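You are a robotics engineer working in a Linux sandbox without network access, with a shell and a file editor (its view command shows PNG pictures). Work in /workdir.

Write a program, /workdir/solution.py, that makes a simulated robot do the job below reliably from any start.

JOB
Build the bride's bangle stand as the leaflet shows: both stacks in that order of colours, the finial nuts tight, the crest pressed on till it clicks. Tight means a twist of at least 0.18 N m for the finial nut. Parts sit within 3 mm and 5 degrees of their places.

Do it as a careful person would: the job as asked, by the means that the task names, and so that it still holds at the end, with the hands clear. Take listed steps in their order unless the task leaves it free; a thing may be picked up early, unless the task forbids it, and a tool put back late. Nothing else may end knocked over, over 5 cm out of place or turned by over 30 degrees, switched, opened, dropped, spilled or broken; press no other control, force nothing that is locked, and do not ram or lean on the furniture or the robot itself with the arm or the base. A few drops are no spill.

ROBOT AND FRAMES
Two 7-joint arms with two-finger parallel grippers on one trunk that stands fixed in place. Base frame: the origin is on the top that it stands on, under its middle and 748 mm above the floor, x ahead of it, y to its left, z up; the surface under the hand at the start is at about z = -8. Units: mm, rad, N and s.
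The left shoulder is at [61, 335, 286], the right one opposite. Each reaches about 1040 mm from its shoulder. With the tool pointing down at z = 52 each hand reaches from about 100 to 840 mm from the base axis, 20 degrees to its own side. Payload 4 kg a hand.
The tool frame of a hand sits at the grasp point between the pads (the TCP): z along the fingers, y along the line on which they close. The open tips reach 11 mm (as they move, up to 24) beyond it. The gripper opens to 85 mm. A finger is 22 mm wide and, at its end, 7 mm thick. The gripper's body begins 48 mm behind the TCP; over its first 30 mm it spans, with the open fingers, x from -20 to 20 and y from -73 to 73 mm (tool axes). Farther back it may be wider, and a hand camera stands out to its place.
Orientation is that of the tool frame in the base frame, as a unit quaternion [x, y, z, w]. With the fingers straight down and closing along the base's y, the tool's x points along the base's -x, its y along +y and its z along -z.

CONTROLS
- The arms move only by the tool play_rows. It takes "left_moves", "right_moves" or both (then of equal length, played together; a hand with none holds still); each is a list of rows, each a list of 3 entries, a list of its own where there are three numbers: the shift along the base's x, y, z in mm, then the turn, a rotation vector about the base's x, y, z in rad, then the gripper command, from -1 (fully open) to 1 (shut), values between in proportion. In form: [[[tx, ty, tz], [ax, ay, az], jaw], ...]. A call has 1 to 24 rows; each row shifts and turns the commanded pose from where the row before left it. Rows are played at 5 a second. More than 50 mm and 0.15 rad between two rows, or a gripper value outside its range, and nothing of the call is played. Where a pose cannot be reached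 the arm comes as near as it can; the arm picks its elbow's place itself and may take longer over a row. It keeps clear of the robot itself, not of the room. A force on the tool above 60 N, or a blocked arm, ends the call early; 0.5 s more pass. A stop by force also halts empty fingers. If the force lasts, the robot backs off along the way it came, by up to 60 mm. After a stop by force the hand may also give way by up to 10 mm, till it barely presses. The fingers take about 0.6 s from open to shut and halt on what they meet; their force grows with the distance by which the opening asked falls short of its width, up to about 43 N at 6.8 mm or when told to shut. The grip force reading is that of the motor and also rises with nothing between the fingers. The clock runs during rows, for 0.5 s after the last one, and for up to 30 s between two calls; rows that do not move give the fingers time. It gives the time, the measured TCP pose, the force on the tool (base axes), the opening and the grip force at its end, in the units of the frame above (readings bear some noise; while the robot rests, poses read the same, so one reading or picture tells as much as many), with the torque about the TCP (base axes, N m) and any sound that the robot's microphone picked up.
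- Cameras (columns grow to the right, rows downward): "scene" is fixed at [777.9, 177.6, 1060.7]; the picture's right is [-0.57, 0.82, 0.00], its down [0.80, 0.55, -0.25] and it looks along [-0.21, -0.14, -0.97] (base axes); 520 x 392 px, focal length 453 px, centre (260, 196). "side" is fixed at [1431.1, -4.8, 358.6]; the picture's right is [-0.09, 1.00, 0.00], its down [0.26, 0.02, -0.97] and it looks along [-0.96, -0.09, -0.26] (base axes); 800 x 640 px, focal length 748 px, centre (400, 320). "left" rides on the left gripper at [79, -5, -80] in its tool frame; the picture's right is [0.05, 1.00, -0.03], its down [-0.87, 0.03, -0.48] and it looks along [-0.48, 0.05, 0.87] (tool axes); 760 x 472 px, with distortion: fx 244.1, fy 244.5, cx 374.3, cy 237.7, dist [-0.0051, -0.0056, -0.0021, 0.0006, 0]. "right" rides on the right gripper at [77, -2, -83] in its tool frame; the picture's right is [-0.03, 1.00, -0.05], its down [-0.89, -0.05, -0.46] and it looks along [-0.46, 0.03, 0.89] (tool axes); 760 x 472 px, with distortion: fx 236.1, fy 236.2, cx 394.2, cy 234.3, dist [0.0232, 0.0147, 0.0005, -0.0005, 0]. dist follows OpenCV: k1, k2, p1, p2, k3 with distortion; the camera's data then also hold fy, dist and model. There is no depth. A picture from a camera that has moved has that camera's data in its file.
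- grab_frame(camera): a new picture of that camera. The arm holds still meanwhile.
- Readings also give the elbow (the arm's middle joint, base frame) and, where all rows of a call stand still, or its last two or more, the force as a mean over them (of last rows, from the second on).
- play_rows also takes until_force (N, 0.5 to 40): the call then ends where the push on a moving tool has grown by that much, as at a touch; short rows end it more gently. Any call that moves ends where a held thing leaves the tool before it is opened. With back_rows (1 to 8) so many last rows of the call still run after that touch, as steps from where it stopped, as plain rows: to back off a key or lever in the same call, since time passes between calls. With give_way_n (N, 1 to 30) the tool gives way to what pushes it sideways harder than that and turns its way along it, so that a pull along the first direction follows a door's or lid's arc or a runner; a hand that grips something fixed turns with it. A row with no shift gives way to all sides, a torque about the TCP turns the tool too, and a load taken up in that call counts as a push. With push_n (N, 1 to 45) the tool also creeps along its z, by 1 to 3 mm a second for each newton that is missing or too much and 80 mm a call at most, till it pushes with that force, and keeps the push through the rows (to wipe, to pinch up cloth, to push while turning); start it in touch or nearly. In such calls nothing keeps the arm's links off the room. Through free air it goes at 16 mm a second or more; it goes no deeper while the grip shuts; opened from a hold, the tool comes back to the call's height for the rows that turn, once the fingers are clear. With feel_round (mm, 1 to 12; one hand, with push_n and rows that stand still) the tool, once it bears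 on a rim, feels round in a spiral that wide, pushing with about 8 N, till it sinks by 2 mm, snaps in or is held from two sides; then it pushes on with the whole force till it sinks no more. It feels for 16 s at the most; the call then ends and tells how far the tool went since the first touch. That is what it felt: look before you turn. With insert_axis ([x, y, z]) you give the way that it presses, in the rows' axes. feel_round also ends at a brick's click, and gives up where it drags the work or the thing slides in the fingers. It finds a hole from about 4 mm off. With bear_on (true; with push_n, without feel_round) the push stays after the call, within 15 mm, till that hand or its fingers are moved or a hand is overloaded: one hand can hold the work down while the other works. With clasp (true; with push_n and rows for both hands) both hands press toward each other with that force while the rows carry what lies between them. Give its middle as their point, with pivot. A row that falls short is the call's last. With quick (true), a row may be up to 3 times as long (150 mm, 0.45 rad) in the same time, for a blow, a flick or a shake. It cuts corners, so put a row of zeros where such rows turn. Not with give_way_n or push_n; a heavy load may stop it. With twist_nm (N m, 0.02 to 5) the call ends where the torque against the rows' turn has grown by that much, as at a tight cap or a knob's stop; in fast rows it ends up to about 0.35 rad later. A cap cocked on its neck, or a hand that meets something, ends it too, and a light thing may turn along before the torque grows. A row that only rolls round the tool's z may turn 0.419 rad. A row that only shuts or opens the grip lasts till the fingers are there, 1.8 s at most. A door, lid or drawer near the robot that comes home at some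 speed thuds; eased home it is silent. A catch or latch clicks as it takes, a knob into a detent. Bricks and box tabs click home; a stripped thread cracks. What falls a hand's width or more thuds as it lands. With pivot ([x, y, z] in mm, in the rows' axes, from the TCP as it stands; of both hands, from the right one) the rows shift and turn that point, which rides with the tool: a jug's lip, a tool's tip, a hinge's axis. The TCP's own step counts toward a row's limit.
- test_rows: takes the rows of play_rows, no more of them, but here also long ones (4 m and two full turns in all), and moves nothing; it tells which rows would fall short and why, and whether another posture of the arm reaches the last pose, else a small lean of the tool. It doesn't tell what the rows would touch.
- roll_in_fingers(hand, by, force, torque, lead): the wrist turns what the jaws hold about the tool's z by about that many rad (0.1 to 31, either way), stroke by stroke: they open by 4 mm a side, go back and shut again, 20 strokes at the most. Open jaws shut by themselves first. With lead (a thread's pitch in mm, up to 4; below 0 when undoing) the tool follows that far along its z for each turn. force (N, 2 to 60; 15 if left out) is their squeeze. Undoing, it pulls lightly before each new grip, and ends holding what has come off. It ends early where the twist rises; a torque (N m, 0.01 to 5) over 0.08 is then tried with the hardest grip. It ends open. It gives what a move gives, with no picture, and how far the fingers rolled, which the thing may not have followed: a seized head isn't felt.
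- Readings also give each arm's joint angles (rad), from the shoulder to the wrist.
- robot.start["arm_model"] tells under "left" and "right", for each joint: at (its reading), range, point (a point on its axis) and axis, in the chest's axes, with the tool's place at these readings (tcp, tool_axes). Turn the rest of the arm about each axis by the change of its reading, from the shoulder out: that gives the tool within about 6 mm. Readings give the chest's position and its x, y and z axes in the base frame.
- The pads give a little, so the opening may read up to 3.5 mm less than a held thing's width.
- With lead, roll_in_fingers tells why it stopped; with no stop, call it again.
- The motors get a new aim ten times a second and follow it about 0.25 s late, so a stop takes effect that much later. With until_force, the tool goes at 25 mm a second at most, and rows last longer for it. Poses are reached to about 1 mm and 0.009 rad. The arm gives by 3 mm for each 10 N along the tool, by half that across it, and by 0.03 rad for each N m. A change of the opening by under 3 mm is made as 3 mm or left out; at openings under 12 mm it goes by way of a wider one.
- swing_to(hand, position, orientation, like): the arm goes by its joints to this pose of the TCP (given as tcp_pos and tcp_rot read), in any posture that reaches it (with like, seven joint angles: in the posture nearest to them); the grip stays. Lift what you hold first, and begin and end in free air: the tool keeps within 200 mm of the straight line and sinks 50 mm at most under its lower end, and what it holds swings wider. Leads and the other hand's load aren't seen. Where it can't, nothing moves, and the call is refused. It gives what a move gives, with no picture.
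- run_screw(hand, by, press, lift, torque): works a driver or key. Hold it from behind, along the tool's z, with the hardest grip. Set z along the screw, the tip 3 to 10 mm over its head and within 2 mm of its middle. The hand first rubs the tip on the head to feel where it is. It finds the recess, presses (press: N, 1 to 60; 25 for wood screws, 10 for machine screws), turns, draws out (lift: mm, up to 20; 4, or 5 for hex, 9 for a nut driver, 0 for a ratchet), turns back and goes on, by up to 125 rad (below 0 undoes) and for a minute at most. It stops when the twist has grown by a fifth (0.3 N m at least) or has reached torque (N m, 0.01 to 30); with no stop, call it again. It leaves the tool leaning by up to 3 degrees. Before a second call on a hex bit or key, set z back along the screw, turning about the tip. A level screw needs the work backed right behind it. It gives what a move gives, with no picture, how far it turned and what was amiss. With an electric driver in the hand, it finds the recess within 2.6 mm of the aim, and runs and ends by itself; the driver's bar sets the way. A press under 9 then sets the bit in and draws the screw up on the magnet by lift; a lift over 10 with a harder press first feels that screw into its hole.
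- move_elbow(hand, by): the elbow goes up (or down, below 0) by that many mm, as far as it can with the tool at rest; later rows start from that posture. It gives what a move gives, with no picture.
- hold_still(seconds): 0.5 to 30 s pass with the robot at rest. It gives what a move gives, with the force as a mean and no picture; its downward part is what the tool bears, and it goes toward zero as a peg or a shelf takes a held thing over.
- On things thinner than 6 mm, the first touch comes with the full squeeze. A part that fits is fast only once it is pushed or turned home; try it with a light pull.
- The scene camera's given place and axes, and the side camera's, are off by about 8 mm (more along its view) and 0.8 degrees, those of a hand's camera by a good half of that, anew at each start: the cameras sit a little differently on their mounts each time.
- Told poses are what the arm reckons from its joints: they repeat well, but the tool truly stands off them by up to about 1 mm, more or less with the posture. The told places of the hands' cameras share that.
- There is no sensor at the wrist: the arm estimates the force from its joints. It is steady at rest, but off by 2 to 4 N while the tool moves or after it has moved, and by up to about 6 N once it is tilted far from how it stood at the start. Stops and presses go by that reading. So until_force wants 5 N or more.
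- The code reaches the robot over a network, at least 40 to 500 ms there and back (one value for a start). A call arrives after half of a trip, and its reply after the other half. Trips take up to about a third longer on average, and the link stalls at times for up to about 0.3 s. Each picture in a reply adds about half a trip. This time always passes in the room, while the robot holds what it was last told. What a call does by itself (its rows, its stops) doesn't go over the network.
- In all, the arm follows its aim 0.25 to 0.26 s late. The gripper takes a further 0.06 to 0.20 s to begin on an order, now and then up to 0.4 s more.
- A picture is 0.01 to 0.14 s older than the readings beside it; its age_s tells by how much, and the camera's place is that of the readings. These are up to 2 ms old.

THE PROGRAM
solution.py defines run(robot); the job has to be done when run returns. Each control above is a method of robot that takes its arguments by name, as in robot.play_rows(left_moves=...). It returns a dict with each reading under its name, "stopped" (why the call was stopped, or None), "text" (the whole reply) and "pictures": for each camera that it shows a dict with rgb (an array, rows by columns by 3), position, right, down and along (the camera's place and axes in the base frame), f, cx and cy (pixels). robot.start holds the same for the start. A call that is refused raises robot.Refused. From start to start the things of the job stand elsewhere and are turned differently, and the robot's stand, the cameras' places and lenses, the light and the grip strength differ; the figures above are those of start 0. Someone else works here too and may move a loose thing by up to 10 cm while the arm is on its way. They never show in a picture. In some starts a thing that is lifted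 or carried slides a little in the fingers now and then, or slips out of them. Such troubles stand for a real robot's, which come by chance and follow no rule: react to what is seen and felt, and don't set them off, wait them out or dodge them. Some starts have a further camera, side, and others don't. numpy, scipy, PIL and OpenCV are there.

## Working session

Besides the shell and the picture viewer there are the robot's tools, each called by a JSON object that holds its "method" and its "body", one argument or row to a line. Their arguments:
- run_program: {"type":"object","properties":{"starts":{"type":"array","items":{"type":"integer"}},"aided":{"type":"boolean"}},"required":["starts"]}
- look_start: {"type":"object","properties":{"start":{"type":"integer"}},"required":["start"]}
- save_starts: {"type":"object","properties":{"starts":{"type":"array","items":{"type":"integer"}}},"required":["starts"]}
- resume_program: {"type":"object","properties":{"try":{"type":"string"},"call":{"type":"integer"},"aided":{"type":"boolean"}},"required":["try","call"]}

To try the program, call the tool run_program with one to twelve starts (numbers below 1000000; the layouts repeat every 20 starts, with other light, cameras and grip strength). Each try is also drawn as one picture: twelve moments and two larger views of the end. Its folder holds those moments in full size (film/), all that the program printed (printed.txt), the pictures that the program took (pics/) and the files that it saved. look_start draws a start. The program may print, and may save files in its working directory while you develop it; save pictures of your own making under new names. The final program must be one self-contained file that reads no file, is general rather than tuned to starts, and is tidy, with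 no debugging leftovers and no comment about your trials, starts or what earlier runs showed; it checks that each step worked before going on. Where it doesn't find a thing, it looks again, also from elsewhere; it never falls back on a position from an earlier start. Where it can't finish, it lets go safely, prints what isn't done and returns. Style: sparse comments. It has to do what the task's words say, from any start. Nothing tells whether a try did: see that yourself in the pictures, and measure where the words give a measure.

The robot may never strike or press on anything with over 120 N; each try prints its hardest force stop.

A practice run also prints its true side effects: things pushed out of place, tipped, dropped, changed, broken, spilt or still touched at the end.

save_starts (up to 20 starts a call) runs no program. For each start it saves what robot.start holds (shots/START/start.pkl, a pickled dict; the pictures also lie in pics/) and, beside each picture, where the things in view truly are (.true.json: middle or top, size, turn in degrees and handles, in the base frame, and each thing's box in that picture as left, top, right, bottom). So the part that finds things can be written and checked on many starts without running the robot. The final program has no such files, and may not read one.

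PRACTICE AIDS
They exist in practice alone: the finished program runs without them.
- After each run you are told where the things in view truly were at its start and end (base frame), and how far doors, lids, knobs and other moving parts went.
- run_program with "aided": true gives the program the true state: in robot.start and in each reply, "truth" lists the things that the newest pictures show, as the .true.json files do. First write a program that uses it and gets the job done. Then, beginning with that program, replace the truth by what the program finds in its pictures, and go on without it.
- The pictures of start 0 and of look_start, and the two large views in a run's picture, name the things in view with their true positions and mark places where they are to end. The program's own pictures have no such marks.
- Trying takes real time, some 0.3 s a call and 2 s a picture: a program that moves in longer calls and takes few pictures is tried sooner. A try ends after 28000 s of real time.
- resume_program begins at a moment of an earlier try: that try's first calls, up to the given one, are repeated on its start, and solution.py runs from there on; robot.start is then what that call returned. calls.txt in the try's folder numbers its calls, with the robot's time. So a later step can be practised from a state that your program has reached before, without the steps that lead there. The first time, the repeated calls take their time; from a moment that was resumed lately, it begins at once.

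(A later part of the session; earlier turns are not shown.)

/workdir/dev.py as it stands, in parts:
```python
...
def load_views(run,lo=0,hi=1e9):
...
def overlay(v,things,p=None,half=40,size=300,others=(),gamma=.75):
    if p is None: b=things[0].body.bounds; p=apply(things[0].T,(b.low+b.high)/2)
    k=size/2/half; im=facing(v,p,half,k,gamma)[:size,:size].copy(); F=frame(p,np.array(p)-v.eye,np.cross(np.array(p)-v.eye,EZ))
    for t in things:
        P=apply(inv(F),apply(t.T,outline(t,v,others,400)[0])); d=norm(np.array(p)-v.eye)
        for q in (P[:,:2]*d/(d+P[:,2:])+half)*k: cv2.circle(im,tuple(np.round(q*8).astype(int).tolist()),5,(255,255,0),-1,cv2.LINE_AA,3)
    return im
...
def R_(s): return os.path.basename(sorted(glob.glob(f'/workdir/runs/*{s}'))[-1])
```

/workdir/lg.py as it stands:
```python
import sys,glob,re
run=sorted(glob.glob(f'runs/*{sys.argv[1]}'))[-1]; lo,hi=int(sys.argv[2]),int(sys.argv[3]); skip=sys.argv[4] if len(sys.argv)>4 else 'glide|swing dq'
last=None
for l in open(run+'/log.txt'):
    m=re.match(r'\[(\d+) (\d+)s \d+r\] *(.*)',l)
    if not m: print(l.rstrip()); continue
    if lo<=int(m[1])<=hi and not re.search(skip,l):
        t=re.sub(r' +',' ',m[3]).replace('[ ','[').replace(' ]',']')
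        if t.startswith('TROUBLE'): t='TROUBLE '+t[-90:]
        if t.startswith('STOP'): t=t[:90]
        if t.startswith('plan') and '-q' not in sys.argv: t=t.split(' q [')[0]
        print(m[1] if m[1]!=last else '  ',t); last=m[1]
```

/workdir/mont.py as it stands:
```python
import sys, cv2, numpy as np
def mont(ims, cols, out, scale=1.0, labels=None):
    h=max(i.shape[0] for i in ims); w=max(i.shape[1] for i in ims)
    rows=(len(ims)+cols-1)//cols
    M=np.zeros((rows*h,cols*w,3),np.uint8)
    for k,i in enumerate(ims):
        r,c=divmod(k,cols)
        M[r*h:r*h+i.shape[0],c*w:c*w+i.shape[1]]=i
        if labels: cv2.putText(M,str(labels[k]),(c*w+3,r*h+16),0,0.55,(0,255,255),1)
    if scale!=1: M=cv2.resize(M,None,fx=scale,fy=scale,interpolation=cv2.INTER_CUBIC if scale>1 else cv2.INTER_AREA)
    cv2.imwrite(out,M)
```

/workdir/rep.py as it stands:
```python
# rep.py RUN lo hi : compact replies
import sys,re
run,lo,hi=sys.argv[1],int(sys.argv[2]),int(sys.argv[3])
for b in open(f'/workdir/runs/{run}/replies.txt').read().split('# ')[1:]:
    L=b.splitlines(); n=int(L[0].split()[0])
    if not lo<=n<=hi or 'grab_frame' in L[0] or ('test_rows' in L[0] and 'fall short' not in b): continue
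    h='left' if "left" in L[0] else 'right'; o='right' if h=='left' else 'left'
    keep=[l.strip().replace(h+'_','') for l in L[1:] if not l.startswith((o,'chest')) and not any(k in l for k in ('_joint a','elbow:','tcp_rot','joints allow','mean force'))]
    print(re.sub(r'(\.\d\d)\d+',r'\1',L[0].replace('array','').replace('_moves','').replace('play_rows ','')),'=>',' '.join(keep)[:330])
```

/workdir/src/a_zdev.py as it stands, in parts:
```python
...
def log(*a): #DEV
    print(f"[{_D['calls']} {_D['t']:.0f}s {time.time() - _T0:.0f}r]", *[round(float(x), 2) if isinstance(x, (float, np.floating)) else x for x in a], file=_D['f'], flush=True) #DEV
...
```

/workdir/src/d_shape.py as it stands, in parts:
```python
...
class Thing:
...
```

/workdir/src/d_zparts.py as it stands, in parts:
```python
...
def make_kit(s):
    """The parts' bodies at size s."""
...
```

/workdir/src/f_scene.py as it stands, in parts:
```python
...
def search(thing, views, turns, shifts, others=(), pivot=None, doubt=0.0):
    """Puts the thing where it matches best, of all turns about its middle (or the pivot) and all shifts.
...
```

```bash
cd /workdir && grep -n -B6 -A1 ' twist ' runs/015_start59/log.txt | cut -c1-220 | tail -48
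```

```text
533-[630 846s 1714r]    rolled 19.55 [ 0.54 -0.32  1.34] [-0.06  0.67 -1.07  1.84  0.68  1.05  2.51] 38.9
534-[634 863s 1816r]    rolled 22.34 [-0.26  0.28  0.94] [-0.05  0.67 -1.07  1.84  0.67  1.06  2.51] 39.3
535-[640 880s 1889r]    rolled 25.14 [-0.86  0.48  0.84] [-0.05  0.66 -1.07  1.84  0.67  1.06  2.51] 39.6
536-[645 899s 1992r]    rolled 27.93 [-0.16  0.28  0.34] [-0.05  0.66 -1.06  1.84  0.67  1.04  2.52] 38.9
537-[647 912s 2065r]    rolled 30.72 [-0.26  0.58  0.14] [-0.06  0.66 -1.07  1.85  0.67  1.04  2.52] 40.3
538-[651 929s 2164r]    rolled 33.52 [-0.46 -0.82 -0.66] [-0.04  0.67 -1.06  1.84  0.68  1.05  2.5 ] 39.3
539:[657 956s 2309r]    STOP roll_in_fingers the twist at the wrist rose to the torque asked for
540-[657 956s 2309r]    rolled 35.75 [-0.46  0.08 -0.36] [ 0.1   0.54 -0.78  1.84  0.46  0.95  1.62] 38.9
541:[664 967s 2335r]    twist 0.27 0.07 26.1 [-0.46 -0.32  0.14]
542:[665 968s 2348r]    twist 0.43 0.07 26.1 [-0.46 -0.32  0.14]
543:[666 970s 2362r]    twist 0.35 0.07 26.1 [-0.56 -0.32  0.14]
544:[667 971s 2377r]    twist 0.04 0.07 26.1 [2.84 1.08 0.14]
545:[668 972s 2391r]    twist 0.43 0.07 26.4 [ 2.64  0.88 -0.16]
546:[669 974s 2405r]    twist 0.1 0.07 26.4 [ 0.24 -0.72 -0.16]
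547:[670 975s 2418r]    twist 0.32 0.07 26.4 [ 0.24 -0.22 -0.36]
548:[671 977s 2430r]    twist 0.3 0.07 26.4 [ 0.54 -0.22 -0.56]
549-[675 981s 2442r]    glide 2 dq [ 0.05  0.    0.09 -0.02 -0.05 -0.01  0.05] miss [0.75 0.16]
--
595-[752 1155s 3035r]    rolled 19.55 [ 0.59 -0.77  1.67] [ 0.85  0.81  0.2   1.1  -0.16  1.24 -1.41] 38.9
596-[758 1175s 3119r]    rolled 22.34 [ 1.19 -1.17  1.37] [ 0.85  0.81  0.2   1.11 -0.16  1.23 -1.4 ] 40.3
597-[764 1192s 3177r]    rolled 25.14 [ 0.19 -0.97  0.87] [ 0.86  0.81  0.21  1.11 -0.16  1.23 -1.41] 39.3
598-[767 1207s 3249r]    rolled 27.93 [ 1.29 -1.67 -0.13] [ 0.85  0.81  0.21  1.11 -0.16  1.23 -1.4 ] 38.9
599-[769 1222s 3308r]    rolled 30.72 [ 0.99 -1.67 -0.13] [ 0.85  0.81  0.21  1.12 -0.16  1.22 -1.4 ] 40.3
600-[774 1240s 3384r]    rolled 33.52 [ 0.79 -1.67 -0.73] [ 0.85  0.81  0.21  1.11 -0.16  1.23 -1.4 ] 39.3
601:[778 1265s 3518r]    STOP roll_in_fingers the twist at the wrist rose to the torque asked for
602-[778 1265s 3518r]    rolled 35.66 [ 0.69 -0.97 -1.03] [ 0.73  0.82 -0.05  1.1   0.04  1.23 -0.43] 38.9
603:[785 1276s 3541r]    twist 0.33 0.14 26.1 [ 0.19 -0.57 -0.03]
604:[786 1277s 3553r]    twist 0.42 0.14 26.1 [ 0.19 -0.47 -0.13]
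605:[787 1279s 3565r]    twist 0.29 0.14 26.1 [ 0.19 -0.37 -0.13]
606:[788 1280s 3576r]    twist 0.32 0.14 26.1 [ 0.29 -0.17 -0.23]
607:[789 1282s 3587r]    twist 0.22 0.14 26.4 [ 0.39  0.63 -0.33]
608:[790 1283s 3597r]    twist 0.14 0.14 26.4 [ 0.69  1.53 -0.13]
609:[791 1284s 3609r]    twist 0.19 0.14 26.4 [ 0.79  1.03 -0.33]
610:[792 1286s 3620r]    twist -0.06 0.14 26.1 [ 0.69 -0.17 -0.63]
611:[793 1287s 3632r]    twist -0.14 0.14 25.7 [ 0.39 -0.67 -0.83]
612:[794 1289s 3644r]    twist 0.14 0.14 25.7 [ 0.49 -0.87 -1.03]
613:[795 1290s 3656r]    twist 0.26 0.14 26.1 [ 0.39 -0.87 -1.33]
614:[796 1291s 3668r]    twist -0.02 0.14 26.4 [ 0.09 -0.97 -1.63]
615:[797 1293s 3680r]    twist 0.03 0.14 26.4 [ 0.39 -0.67 -1.93]
616:[798 1294s 3691r]    twist -0.05 0.14 26.4 [ 0.49 -0.57 -2.33]
617:[809 1308s 3727r]    twist 0.35 -0.03 26.4 [-0.21  0.43 -0.63]
618:[810 1310s 3737r]    twist 0.09 -0.03 26.1 [-0.11  0.63 -0.93]
619:[811 1311s 3749r]    twist 0.23 -0.03 25.7 [-0.01  0.73 -1.13]
620:[812 1312s 3761r]    twist 0.38 -0.03 26.1 [ 0.09  0.53 -1.43]
621:[813 1314s 3772r]    twist 0.37 -0.03 26.4 [ 0.39  0.23 -1.73]
622:[814 1315s 3784r]    twist 0.32 -0.03 26.4 [ 0.29 -0.27 -2.03]
623-[818 1320s 3795r]    glide 2 dq [ 0.05 -0.    0.14 -0.01 -0.12 -0.01  0.05] miss [1.52 0.33]
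```

```bash
cd /workdir && cat > tw.py <<'EOF'
import re,sys,glob,numpy as np
np.set_printoptions(precision=2,suppress=True,linewidth=200)
def calls(run):
    t=open(run+'/replies.txt').read(); out={}
    for b in re.split(r'^# (?=\d+ )',t,flags=re.M)[1:]:
        out[int(b.split()[0])]=b
    return out
def val(b,k):
    m=re.search(k+r': (\[.*?\]|[-\d.]+)',b); return np.array(eval(m.group(1)))
if __name__=='__main__':
  idles=[];pl=[]
  for run in sorted(glob.glob('runs/'+sys.argv[1]+'*')):
    C=calls(run); ns=[int(l.split()[0][1:]) for l in open(run+'/log.txt') if '  twist ' in l]
    groups=np.split(ns,np.where(np.diff(ns)>1)[0]+1)
    for g in groups:
        if not len(g): continue
        h='left' if 'left_moves' in C[g[0]] else 'right'
        z=lambda n: val(C[n],h+'_ft_torque')[2]
        idle=[z(n) for n in range(g[0]-4,g[0]-1)]; idles+=idle; pl+=[z(n) for n in g[3:6]]
        print(run[-2:],h[0],'idle',np.array(idle),'shut',z(g[0]-1),np.array([z(n) for n in g]),'open',z(g[-1]+1),'Fz',val(C[g[-1]],h+'_wrist_force')[2],val(C[g[-1]+1],h+'_wrist_force')[2], 'drop',round(z(g[-1])-z(g[-1]+1),2))
  print(np.mean(idles),np.std(idles),np.mean(pl),np.std(pl))
EOF
python3 tw.py 015; python3 rep.py 015_start59 671 672 | head -40
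```

```text
50 l idle [0.09 0.2  0.1 ] shut 0.09 [0.16 0.3  0.35 0.31 0.23 0.1  0.19 0.31 0.5 ] open 0.12 Fz 8.0 1.1 drop 0.38
50 l idle [0.16 0.11 0.12] shut 0.13 [-0.02  0.11  0.08  0.25  0.22  0.2   0.1   0.04  0.39  0.5 ] open 0.1 Fz 5.8 0.0 drop 0.4
51 r idle [-0.06 -0.12 -0.05] shut -0.07 [0.08 0.06 0.18 0.1  0.3  0.55] open 0.03 Fz 6.8 0.2 drop 0.52
51 r idle [-0.02 -0.02  0.  ] shut 0.0 [0.11 0.12 0.06 0.25 0.15 0.01 0.27 0.37] open -0.05 Fz 7.4 1.6 drop 0.42
52 l idle [-0.1  -0.06 -0.07] shut -0.11 [-0.13 -0.07 -0.02 -0.03 -0.01  0.07 -0.03 -0.03  0.09 -0.01  0.13  0.05  0.16  0.15] open -0.1 Fz 8.0 0.4 drop 0.25
52 l idle [-0.18 -0.1  -0.11] shut -0.01 [0.17 0.15 0.15 0.23 0.26 0.24] open -0.03 Fz 7.0 -0.5 drop 0.27
52 l idle [-0.07 -0.2  -0.23] shut -0.32 [-0.03  0.14  0.14  0.1  -0.03  0.29  0.33] open 0.01 Fz 8.2 -1.9 drop 0.32
53 r idle [ 0.05 -0.1   0.07] shut 0.06 [0.02 0.13 0.21 0.2  0.26 0.27 0.4 ] open 0.08 Fz 8.0 2.1 drop 0.32
53 r idle [-0.1  -0.05 -0.07] shut -0.07 [0.05 0.02 0.12 0.26 0.24 0.21] open -0.12 Fz 6.5 0.0 drop 0.33
54 r idle [-0.01 -0.12 -0.08] shut -0.08 [0.05 0.14 0.15 0.19 0.11 0.17 0.37] open -0.08 Fz 7.1 0.5 drop 0.45
54 r idle [-0.04 -0.24 -0.06] shut -0.12 [0.04 0.   0.09 0.21 0.14 0.61] open 0.27 Fz 7.5 0.7 drop 0.34
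55 r idle [0.03 0.08 0.04] shut 0.05 [0.25 0.21 0.3  0.11 0.4  0.28] open -0.04 Fz 6.8 1.9 drop 0.32
55 r idle [ 0.04  0.13 -0.01] shut 0.02 [0.19 0.09 0.07 0.26 0.36 0.32] open 0.06 Fz 7.3 1.7 drop 0.26
56 r idle [0.26 0.29 0.15] shut 0.13 [0.27 0.55 0.32 0.41 0.6  0.54] open 0.31 Fz 5.8 0.0 drop 0.23
56 r idle [0.39 0.03 0.22] shut 0.33 [0.39 0.35 0.53 0.66 0.56 0.42] open 0.23 Fz 6.9 -1.3 drop 0.19
57 r idle [0.06 0.05 0.14] shut 0.18 [0.19 0.24 0.36 0.37 0.3  0.28 0.05 0.27 0.56] open 0.07 Fz 6.9 1.1 drop 0.49
57 r idle [0.15 0.03 0.12] shut 0.18 [0.17 0.23 0.28 0.41 0.39 0.45] open 0.03 Fz 7.5 1.0 drop 0.42
58 l idle [-0.2  -0.13 -0.08] shut -0.12 [ 0.11  0.28  0.06  0.   -0.27  0.05  0.11  0.18  0.18] open -0.15 Fz 7.4 0.3 drop 0.33
58 l idle [ 0.02 -0.04  0.01] shut 0.03 [ 0.12  0.41  0.34  0.18  0.12 -0.07  0.19  0.38] open 0.0 Fz 6.2 0.3 drop 0.38
59 l idle [0.01 0.18 0.11] shut 0.07 [0.34 0.51 0.43 0.11 0.51 0.17 0.39 0.38] open 0.15 Fz 7.4 0.8 drop 0.23
59 r idle [0.1  0.23 0.24] shut 0.37 [0.47 0.56 0.43 0.46 0.36 0.28 0.33 0.08 0.   0.28 0.4  0.12 0.17 0.09] open -0.12 Fz 5.1 -1.1 drop 0.21
59 r idle [-0.18 -0.02  0.09] shut 0.02 [0.32 0.06 0.2  0.35 0.34 0.29] open 0.02 Fz 6.5 -0.8 drop 0.27
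0.01787878787878788 0.13129327744237732 0.25242424242424244 0.17525791043453826
671 {'left': (4, ([-0.24,  0.22,  0.  ]), 1.0), 'push_n': 7}  => t: 976.6 tcp_pos: [388.2, 87.6, 157.2] wrist_force: [6.1, 3.8, 7.4] ft_torque: [-0.39, 0.43, 0.38] width: 26.4 grip_force: 44.6
672 {'left': (1, ([0., 0., 0.]), 0.07)}  => t: 978.3 tcp_pos: [388.3, 87.6, 157.1] wrist_force: [2.4, 2.6, 0.8] ft_torque: [-0.4, 0.39, 0.15] width: 39.3 grip_force: 0.1
```

```bash
cd /workdir && python3 lg.py 015_start53 535 612 'seen|glide|swing' | cut -c1-230 | head -70
```

```text
542 plan nut right cost 1.35 slack 15.0 take [542.44 -146.97 31.46] [0.77 -0.64 -0.] 0.0 leave [422.98 42.46 153.56] 0.0
547 lower [0.26 0.37 -0.06] [0.5 -0.4 -0.9] 39.4
548 grip nut 24.63 24.5 26.2 [0.46 0.47 -0.16] [1. -0.6 -1.1]
553 hold nut 0.43 [-0. 0.32 -0.14] [-0.1 -1.38 -0.] 0.52 [2.36 0.09 2.9] [-0.08 -19. -0.01] SLID
555 hold nut 0.43 [-0.13 -0.7 -0.22] [0.01 0.89 -0.] 0.44 [-0.02 -0.64 -0.47] [0. 1.35 -0.] 
   base 0.53 [-0.16 0.5 -0.14] 0.01
561 STOP play_rows stopped in row 8 (right hand): the force on the tool changed by as much as 
   lower [-0.41 -0.71 4.37] [0.1 1.5 0.9] 24.5
562 HEARD thud
566 sits 0.11 [-0.55 0.34 0.34] 0.35
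569 sits 0.18 [-1.69 0.06 -0.16] 1.91
572 sits 0.16 [-1.68 -0.05 -0.05] 2.04
580 base 0.54 [0.07 -0.16 -0.17] 0.01
582 sits 0.05 [0.08 0.53 -0.32] 0.51
585 sits 0.09 [-0.16 1.02 -0.44] 0.93
588 sits 0.09 [-0.4 1.3 0.06] 0.31
600 sought nut [422.42 42.37 6.31] found
   TROUBLE  does not sit in its place") <run_path>.Trouble: the finial nut does not sit in its place 
607 TROUBLE NAMES[kind]} is not where it was") <run_path>.Trouble: the finial nut is not where it was 
608 REARRANGE nut
```

```bash
cd /workdir && python3 lg.py 015_start58 520 580 'seen|glide|swing' | cut -c1-230 | head -40; python3 rep.py 015_start58 536 542 | cut -c1-260
```

```text
525 plan nut right cost 2.53 slack 15.0 take [358.17 -355.06 26.23] [-0.64 -0.77 0.] 0.0 leave [429.43 -37.62 157.76] 0.0
528 lower [-0.67 -0.04 -0.23] [1. 1.1 3.2] 39.7
529 grip nut 24.86 25.1 34.9 [-0.67 -0.04 0.17] [0.9 1.2 3.9]
534 hold nut 0.28 [-0.82 0.21 -0.63] [0.03 0.62 0.] 0.48 [1.8 0.5 -3.73] [-0. -19.41 0.] SLID
536 hold nut 0.3 [0.47 -0.92 0.5] [-0.02 -0.81 -0.01] 0.4 [-0.68 -1.18 2.2] [-0. -6.95 0.] SLID
   base 0.45 [-0.64 -0. -0.01] 0.13
538 STOP play_rows stopped in row 7 (right hand): the force on the tool changed by as much as 
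   lower [-0.33 0.54 8.42] [-1.8 1.1 2.6] 25.1
539 STOP play_rows stopped in row 3 (right hand): it sank and bears again, or is held from two
   FEEL ['the right tool went since the first touch: [3.8, 0.1, -5.1]']
540 HEARD thud
543 sits 0.17 [-0.93 -1.31 -0.08] 1.19
546 sits 0.11 [-1.04 -1.36 -0.11] 1.32
549 sits 0.12 [0.09 -0.64 -0.5] 0.93
556 base 0.43 [-0.03 7.58 -0.06] 3.45
558 sits 0.22 [0.62 0.35 0.47] 0.54
561 sits 0.25 [-0.26 0.07 -0.43] 0.41
564 sits 0.21 [-0.3 0.02 -0.32] 0.47
576 sought nut [432.06 -37.14 8.35] found
   TROUBLE  does not sit in its place") <run_path>.Trouble: the finial nut does not sit in its place 
537 {'right': (4, ([ -5.47,  -4.04, -11.27]), 0.60)}  => t: 787.0 tcp_pos: [424.5, -42.6, 166.5] wrist_force: [0.3, 3.2, 1.0] ft_torque: [-0.58, 0.13, -0.11] width: 25.1 grip_force: 47.8
538 {'right': (8, ([  0.23,   0.26, -14.92]), 0.60), 'until_force': 7.0}  => t: 789.1 tcp_pos: [424.4, -41.8, 160.0] wrist_force: [-1.8, 1.1, 2.6] ft_torque: [-0.22, -0.24, -0.02] width: 25.1 grip_force: 48.2 stopped in row 7 (right hand): the force on the too
539 {'right': (3, ([0., 0., 0.]), 0.60), 'push_n': 8, 'feel_round': 4, 'insert_axis': [0, 0, -1]}  => t: 797.1 tcp_pos: [427.9, -41.7, 155.0] wrist_force: [-0.2, 1.4, 2.1] ft_torque: [-0.54, -0.04, -0.06] width: 25.1 grip_force: 48.5 the right tool went since 
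540 {'right': (1, ([0., 0., 0.]), 0.17)}  => t: 798.3 tcp_pos: [427.9, -41.4, 154.8] wrist_force: [-0.5, 1.8, 2.3] ft_torque: [-0.55, -0.08, -0.1] width: 34.7 grip_force: 0.1 heard: thud
541 {'right': (3, ([ 0.  ,  0.  , 50.73]), 0.17)}  => t: 799.7 tcp_pos: [427.9, -41.6, 205.9] wrist_force: [-1.2, 1.7, 0.6] ft_torque: [-0.48, -0.13, -0.13] width: 34.7 grip_force: 0.0
542 {'right': (3, ([ 45.89, -81.91, -35.22]), -0.41)}  => t: 801.2 tcp_pos: [473.7, -123.1, 170.3] wrist_force: [0.3, 1.0, 0.3] ft_torque: [-0.42, 0.01, -0.09] width: 60.1 grip_force: 0.1
```

```bash
cd /workdir && cat ov.py; cat > t22.py <<'EOF'
from dev import *
ims=[]
for run,ns in (('start53',(553,555)),('start58',(534,536))):
    V=load_views(R_(run),ns[0],ns[1])
    for n in ns:
        v=V[n]; r=v.rec; t=Thing('nut',make_kit(r['size'])['nut'],r['T']@r['hold'])
        ims+=[overlay(v,[],t.middle,32,380),overlay(v,[t],None,32,380)]
cv2.imwrite('v/a.png',np.vstack([np.hstack(ims[:4]),np.hstack(ims[4:])]))
EOF
python3 t22.py
```

```text
# ov.py RUN kind lo hi [half] : overlays of things of that kind (as logged with the NEXT view) 
from dev import *
run,kind,lo,hi=sys.argv[1],sys.argv[2],int(sys.argv[3]),int(sys.argv[4]); half=float(sys.argv[5]) if len(sys.argv)>5 else 50; size=int(sys.argv[6]) if len(sys.argv)>6 else 400
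V=load_views(run,lo,hi); ims=[];lab=[]
for n,v in V.items():
    r=v.rec; kit=make_kit(r['size']); th=[Thing(k,kit[k],T) for k,T in r['things'] if k in kit]
    held=[Thing(r['load'],kit[r['load']],r['T']@r['hold'])] if r['load'] else []
    c=[t for t in held+th if kind in(t.kind,family(t.kind))]
    if not c: continue
    t=min(c,key=lambda t:norm(t.middle-apply(r['T'],60*EZ)))
    near=[t]+[o for o in held+th if o is not t and norm(o.middle-t.middle)<half+o.reach]
    ims.append(overlay(v,near,t.middle,half,size)); lab.append(n)
mont(ims,min(len(ims),max(1,1300//size)),'v/a.png',labels=lab); print(r['size'])
```

View /workdir/v/a.png

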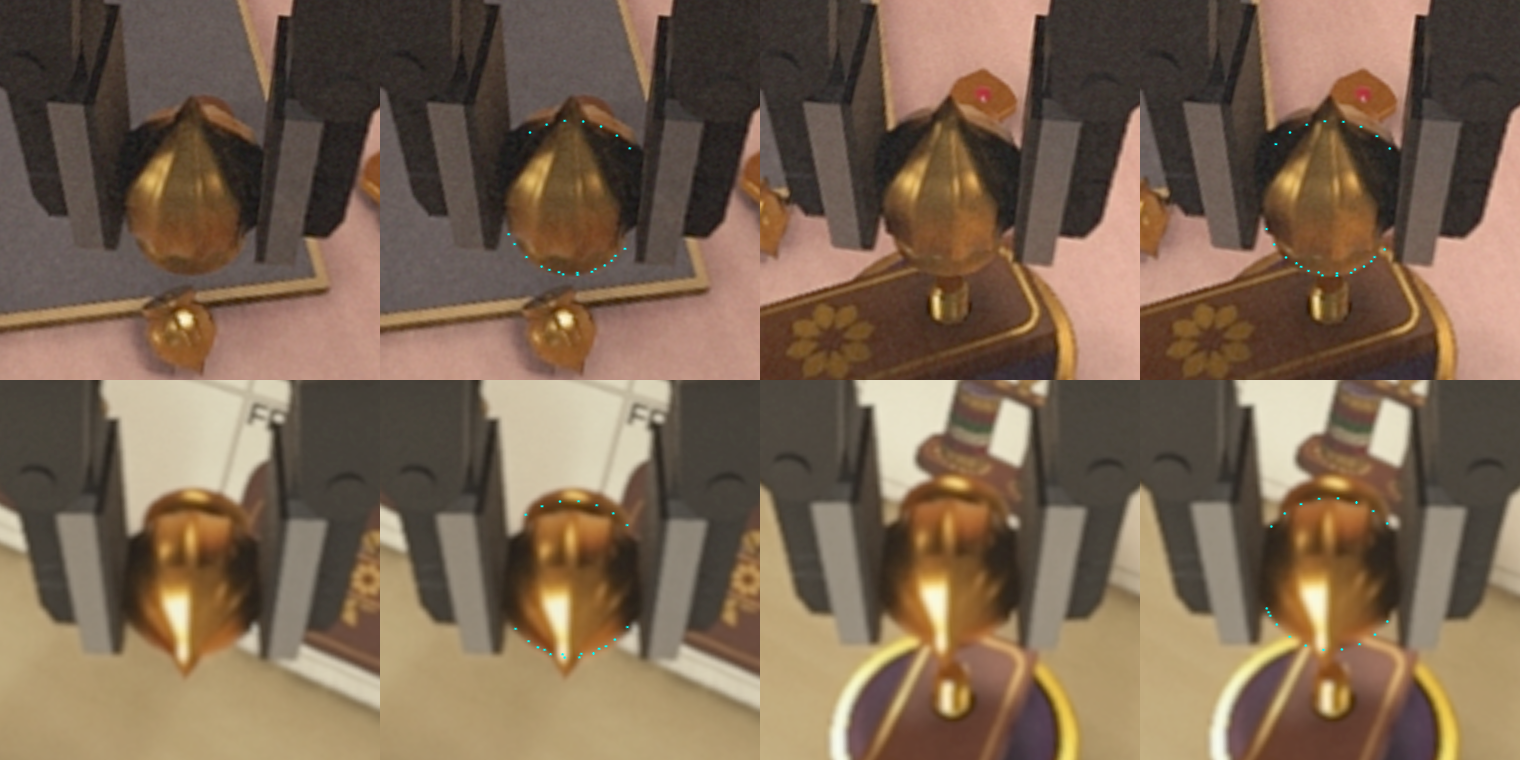

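```bash
cd /workdir && grep -h -c ' hold ' runs/015*/log.txt | tr '\n' ' '; grep 'SLID' runs/01[35]*/log.txt | sed 's#runs/##; s#/log.txt:##; s/ [0-9]*s [0-9]*r\]//; s/  */ /g' | cut -c1-170; grep -h ' hold nut' runs/015*/log.txt | awk '{printf "%s ", $6}'; echo;  grep -h ' hold crest' runs/015*/log.txt | awk '{printf "%s ", $6}'; python3 lg.py 015_start58 490 526 'glide|swing' | grep -i 'nut' | cut -c1-200
```

```text
42 42 43 48 44 42 40 42 44 41 013_start40[472 hold bar 0.41 [0.16 0.01 0.12] [-0. -1.33 0.31] 0.62 [-0.19 -0.98 -0.61] [-0.05 -8.15 -0.07] SLID
013_start40[519 hold nut 0.38 [-0.38 0.72 -0.36] [ 0.03 0.53 -0. ] 0.55 [-0.7 -0.29 -2.81] [ 0.26 -2.54 0.01] SLID
013_start45[334 hold gold 0.38 [-0.43 0.12 0.04] [ 0.15 -2.19 -0.05] 0.61 [-2.95 -1.5 0.16] [ 0.06 -0.63 -0.01] SLID
013_start45[633 hold red 0.21 [-0.22 0.82 -0.12] [-0.07 -0.1 -0.02] 0.59 [-3.5 0.24 -4.6 ] [-0. -1.4 0.01] SLID
013_start45[702 hold red 0.14 [-0.28 0.39 -0.17] [ 0.02 1.47 -0.01] 0.73 [-0.13 0.27 -6.75] [ 0.17 0.3 -0. ] SLID
013_start47[176 hold gold 0.17 [-0.11 0.29 -0.04] [0.03 0.7 0. ] 0.64 [0.39 0.77 5.03] [-0.12 -0.24 0. ] SLID
015_start50[221 hold red 0.12 [-0.17 0.33 -0.12] [-0.01 0.39 -0. ] 0.68 [-2.39 -0.11 -4.55] [-0.15 0.16 0. ] SLID
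015_start50[572 hold nut 0.49 [0.54 0.72 0.42] [ 0.01 -0.77 -0. ] 0.59 [4.05 0.65 2.07] [ -0. -18.33 -0. ] SLID
015_start50[574 hold nut 0.39 [ 0.05 -0.57 0.06] [ 0.01 0.28 -0. ] 0.47 [-3.98 -0.25 -0.57] [-0.05 16.65 -0.01] SLID
015_start52[641 hold nut 0.45 [-0.63 1.74 -0.33] [0.02 0.72 0.04] 0.61 [-3.47 0.66 3.68] [ 0. -2.41 -0. ] SLID
015_start53[494 hold bar 0.51 [ 0.43 -1.04 0.28] [0.01 1.32 0.36] 0.64 [ 1.19 -1.71 0.86] [ 0.02 0.27 -0.16] SLID
015_start53[553 hold nut 0.43 [-0. 0.32 -0.14] [-0.1 -1.38 -0. ] 0.52 [2.36 0.09 2.9 ] [ -0.08 -19. -0.01] SLID
015_start54[489 hold bar 0.46 [0.61 0.05 0.3 ] [-0.01 1.93 0.12] 0.55 [ 0.43 -0.23 2.43] [ 0. -0.22 -0.13] SLID
015_start54[901 hold crest 0.22 [-0.1 0.17 -0.07] [-0.01 -0.61 0. ] 0.3 [-0.96 0.74 -0.04] [-0. 1.99 0. ] SLID
015_start54[903 hold crest 0.17 [-0.03 0.01 -0.01] [-0. 0.25 0. ] 0.45 [ 0.3 0.23 -1.68] [-0.05 6.21 -0.03] SLID
015_start56[708 hold nut 0.35 [-0.02 0.14 0.04] [-0.07 0.05 -0. ] 0.44 [-1.58 0.74 0.55] [ 0.07 2.66 -0. ] SLID
015_start57[102 hold roll 0.32 [-0.32 -0.34 -0.11] [-0.04 -0.61 -0.01] 0.63 [-1.08 -0.48 3.34] [-0.04 -1.58 -0. ] SLID
015_start58[132 hold roll 0.5 [-1. 0.22 -0.37] [ 0.09 -1.32 0. ] 0.63 [-1.63 0.1 -1.7 ] [-0.13 0.25 -0. ] SLID
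015_start58[134 hold roll 0.38 [0.63 0.18 0.15] [ 0.04 1.51 -0.01] 0.63 [0.49 0.18 2.48] [ 0.03 0.63 -0. ] SLID
015_start58[534 hold nut 0.28 [-0.82 0.21 -0.63] [0.03 0.62 0. ] 0.48 [ 1.8 0.5 -3.73] [ -0. -19.41 0. ] SLID
015_start58[536 hold nut 0.3 [ 0.47 -0.92 0.5 ] [-0.02 -0.81 -0.01] 0.4 [-0.68 -1.18 2.2 ] [-0. -6.95 0. ] SLID
015_start58[591 hold nut 0.36 [0.45 0.37 0.3 ] [ 0. -0.6 0.01] 0.58 [-0.65 0.31 3.51] [ 0. -0.83 0.01] SLID
015_start59[691 hold nut 0.43 [-0.79 0.18 -0.59] [ 0.01 -0.58 0.04] 0.55 [ 0.24 0.03 -4.9 ] [-0.01 9.08 -0.03] SLID
0.59 0.5 0.49 0.39 0.5 0.53 0.55 0.4 0.56 0.61 0.47 0.61 0.56 0.51 0.51 0.56 0.37 0.45 0.57 0.53 0.55 0.55 0.58 0.59 0.43 0.43 0.53 0.52 0.56 0.47 0.61 0.5 0.53 0.44 0.49 0.52 0.5 0.47 0.45 0.54 0.47 0.5 0.48 0.58 0.6 0.48 0.44 0.51 0.51 0.54 0.39 0.6 0.55 0.44 0.62 0.53 0.35 0.53 0.51 0.39 0.57 0.5 0.6 0.47 0.28 0.3 0.36 0.41 0.33 0.54 0.63 0.52 0.41 0.54 0.46 0.47 0.43 0.52 0.4 
0.62 0.61 0.34 0.26 0.52 0.63 0.59 0.31 0.27 0.57 0.54 0.55 0.32 0.25 0.49 0.58 0.55 0.28 0.23 0.46 0.51 0.55 0.22 0.17 0.6 0.56 0.31 0.24 0.51 0.53 0.4 0.3 0.59 0.5 0.56 0.37 0.33 0.5 0.51 0.55 0.26 0.21 0.39 0.47 0.46 0.26 0.26    == finial nut 1
525 seen nut [358.17 -355.06 14.32] [0. 0. 1.] q 0.5 foot -1.36 [0.44 0.67 4.6] 0.96 2
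   plan nut right cost 2.53 slack 15.0 take [358.17 -355.06 26.23] [-0.64 -0.77 0.] 0.0 leave [429.43 -37.62 157.76] 0.0
```

```bash
cd /workdir && cat > t23.py <<'EOF'
from dev import *
ims=[];lab=[];D=[]
for run in sorted(os.listdir('runs')):
    if not run.startswith(('015','013')): continue
    V=load_views(run,400); prev=None
    for n,v in V.items():
        r=v.rec
        if r['load']=='nut' and r['hold'][2,2]<-0.8:
            D.append((run,n,v))
pickle.dump([(run,n) for run,n,v in D],open('/tmp/nuts.pkl','wb'))
for run,n,v in D[1::2][:32]:
    r=v.rec; t=Thing('nut',make_kit(r['size'])['nut'],r['T']@r['hold'])
    ims.append(overlay(v,[t],None,24,190)); lab.append(f'{run[-2:]} {n}')
mont(ims,8,'v/a.png',labels=lab); print(len(D))
EOF
python3 t23.py; cat src/e_fit.py
```

```text
61
# ---------------------------------------------------------------- fitting shapes to pictures

def structure(view):
    """Per pixel, the structure tensor (xx, xy, yy) of the log colours, in units of the grain."""
    image = cv2.GaussianBlur(cv2.log(view.rgb.astype(np.float32) + 25), (0, 0), 0.6)
    gx, gy = cv2.Scharr(image, -1, 1, 0, scale=1 / 32), cv2.Scharr(image, -1, 0, 1, scale=1 / 32)
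    tensor = cv2.merge([cv2.transform(product, np.ones((1, 3))) for product in (gx * gx, gx * gy, gy * gy)])
    grain = np.sqrt(np.median(tensor[::3, ::3, ::2].sum(2)[view.open[::3, ::3] > 0]))
    return tensor / np.float32(0.02 + 1.2 * grain) ** 2


gradients = functools.lru_cache(maxsize=10)(structure)


def edge_strength(view, pixels, normals):
    """Contrast across the normals, the share of the gradient that lies along them, and what is in view."""
    t, seen = view.sample(pixels, gradients(view))
    nx, ny = normals[..., 0], normals[..., 1]
    across = np.maximum(t[..., 0] * nx * nx + 2 * t[..., 1] * nx * ny + t[..., 2] * ny * ny, 0)
    return np.sqrt(across), across / (t[..., 0] + t[..., 2] + 1e-6), seen


def edge_evidence(strength, share):
    return strength ** 2 / (strength ** 2 + 1) * share ** 3


def hidden(points, eye, thing, skip=0.5):
    """Which points the thing hides from the eye."""
    local, eye = apply(inv(thing.T), points), apply(inv(thing.T), eye)
    rays = unit(eye - local) + 1e-9
    covered = np.zeros(len(points), bool)
    for solid in thing.body.solids:
        a, b = (solid.low - local) / rays, (solid.high - local) / rays
        enter = np.maximum(np.minimum(a, b).max(1), skip)
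        leave = np.minimum(np.maximum(a, b).min(1), norm(eye - local))
        through = np.flatnonzero((enter < leave) & ~covered)
        t = enter[through]
        while len(through):
            d = solid.distance(local[through] + t[:, None] * rays[through])
            covered[through[d < -0.25]] = True
            t = t + np.maximum(d, 1.0 + 0.04 * (t - enter[through]))
            going = (d >= -0.25) & (t < leave[through])
            through, t = through[going], t[going]
    return covered


def outline(thing, view, others=(), most=220):
    """The thing's edges as the view shows them: points and runs in the thing's frame, shares of the whole."""
    edges = thing.body.edges
    sight = unit(apply(inv(thing.T), view.eye) - edges[:, :3])
    a, b = np.sum(edges[:, 6:9] * sight, 1), np.sum(edges[:, 9:12] * sight, 1)
    drawn = ((a > 0) != (b > 0)) | ((np.minimum(a, b) > 0.12) & (edges[:, 12] > 0))
    edges = edges[drawn]
    points = apply(thing.T, edges[:, :3])
    run = np.cumsum(norm(np.cross(edges[:, 3:6], sight[drawn])) / norm(points - view.eye))
    chosen = np.unique(np.searchsorted(run, (np.arange(most) + 0.5) * run[-1] / most))
    length = np.maximum(np.diff(run, prepend=0)[chosen], run[-1] / most)
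    edges, points = edges[chosen], points[chosen]
    shown = ~hidden(points, view.eye, thing)
    whole = length[shown].sum()
    shown &= view.sample(view.project(points)[None])[1][0]
    for other in others:
        if shown.any():
            shown[shown] = ~hidden(points[shown], view.eye, other, 3.0)
    return edges[shown, :3], unit(edges[shown, 3:6]), length[shown] / max(whole, 1e-6)


def on_picture(view, T, points, runs):
    pixels = view.project(apply(T, points))
    along = unit(view.project(apply(T, points + 0.1 * runs)) - pixels)
    return pixels, along[:, ::-1] * [1, -1]


def in_the_way(thing, views, others):
    """Those of the others that may hide some of the thing."""
    sights = np.concatenate([np.linspace(thing.middle, view.eye, 16) for view in views])
    return [other for other in others if other is not thing and other.kind not in GROUND
            and other.distance(sights, 0).min() < 0.75 * thing.reach + 5]


def match(thing, views, shifts=np.zeros((1, 3)), others=(), most=90):
    """How well the pictures show the thing's outline (0 to 1) at each shift of its place."""
    total, weight = np.zeros(len(shifts)), 0.25
    for view in views:
        points, runs, lengths = outline(thing, view, others, most)
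        if len(points):
            pixels, normals = on_picture(view, thing.T, points, runs)
            slopes = view.project(apply(thing.T, points) + np.eye(3)[:, None]) - pixels
            strength, share, seen = edge_strength(view, pixels + np.tensordot(shifts, slopes, 1), np.float32(normals))
            total += np.where(seen, edge_evidence(strength, share), 0.2) @ lengths
            weight += lengths.sum()
    return total / weight


SIZED = np.eye(7)
FREE, ROUND, SHIFT, LEVEL = SIZED[:6], SIZED[:5], SIZED[:3], SIZED[[0, 1, 2, 5]]


def nudged(T, x):
    return T @ pose(x[:3], rotmat(x[3:6] / 25))


def find_edges(view, pixels, normals, reach):
    """Offset of the likeliest edge along each normal, and how sure it is."""
    steps = np.arange(-reach - 0.5, reach + 0.6, 0.5)
    strength, share, seen = edge_strength(view, pixels[:, None] + steps[:, None] * normals[:, None], normals[:, None])
    strength = ndimage.gaussian_filter1d(strength, 1.0, axis=1, mode="nearest")
    before, here, after = strength[:, :-2], strength[:, 1:-1], strength[:, 2:]
    evidence = (edge_evidence(strength, share) * seen)[:, 1:-1] * (here > before) * (here >= after)
    best = np.arange(len(pixels)), np.argmax(evidence * here ** 0.15 * np.exp(-0.8 * (steps[1:-1] / reach) ** 2), 1)
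    fine = 0.25 * (after - before)[best] / np.maximum((2 * here - before - after)[best], 1e-6)
    return steps[1:-1][best[1]] + np.clip(fine, -0.25, 0.25), evidence[best]


def fit(thing, views, freedom=FREE, others=(), reaches=(4, 3, 2, 1.5, 1.5), stiffness=0.02):
    """Moves the thing till its edges lie on the pictures'. Returns the factor by which it should grow.

    Each row of freedom is a way it may move: shift and turn in its own axes, and growth.
    """
    others = in_the_way(thing, views, others)
    moved, growth = np.zeros(len(freedom)), 1.0
    spring = np.diag(np.broadcast_to(stiffness, len(freedom)))
    for reach in reaches:
        slopes, offsets, weights = [], [], []
        for view in views:
            points, runs, lengths = outline(thing, view, others)
            if len(points) < 4:
                continue
            points = points * growth
            pixels, normals = on_picture(view, thing.T, points, runs)
            offset, evidence = find_edges(view, pixels, normals, reach)
            tried = np.array([apply(nudged(thing.T, x), points * (1 + x[6] / 50)) for x in 0.1 * freedom])
            slopes.append(10 * np.sum((view.project(tried) - pixels) * normals, -1).T)
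            offsets.append(offset)
            weights.append(30 * evidence * lengths)
        if not slopes:
            break
        J, offset, weight = map(np.concatenate, (slopes, offsets, weights))
        x = np.zeros(len(freedom))
        for spread in np.geomspace(0.8 * reach, 0.3 * reach, 6):
            w = weight / (1 + ((offset - J @ x) / spread) ** 2) ** 1.5
            x = np.linalg.solve((J.T * w) @ J + spring, (J.T * w) @ offset - spring @ moved)
        moved += x
        thing.T = nudged(thing.T, x @ freedom)
        growth = 1 + (moved @ freedom)[6] / 50
    thing.quality = match(thing, views, others=others, most=220)[0]
    return growth
```

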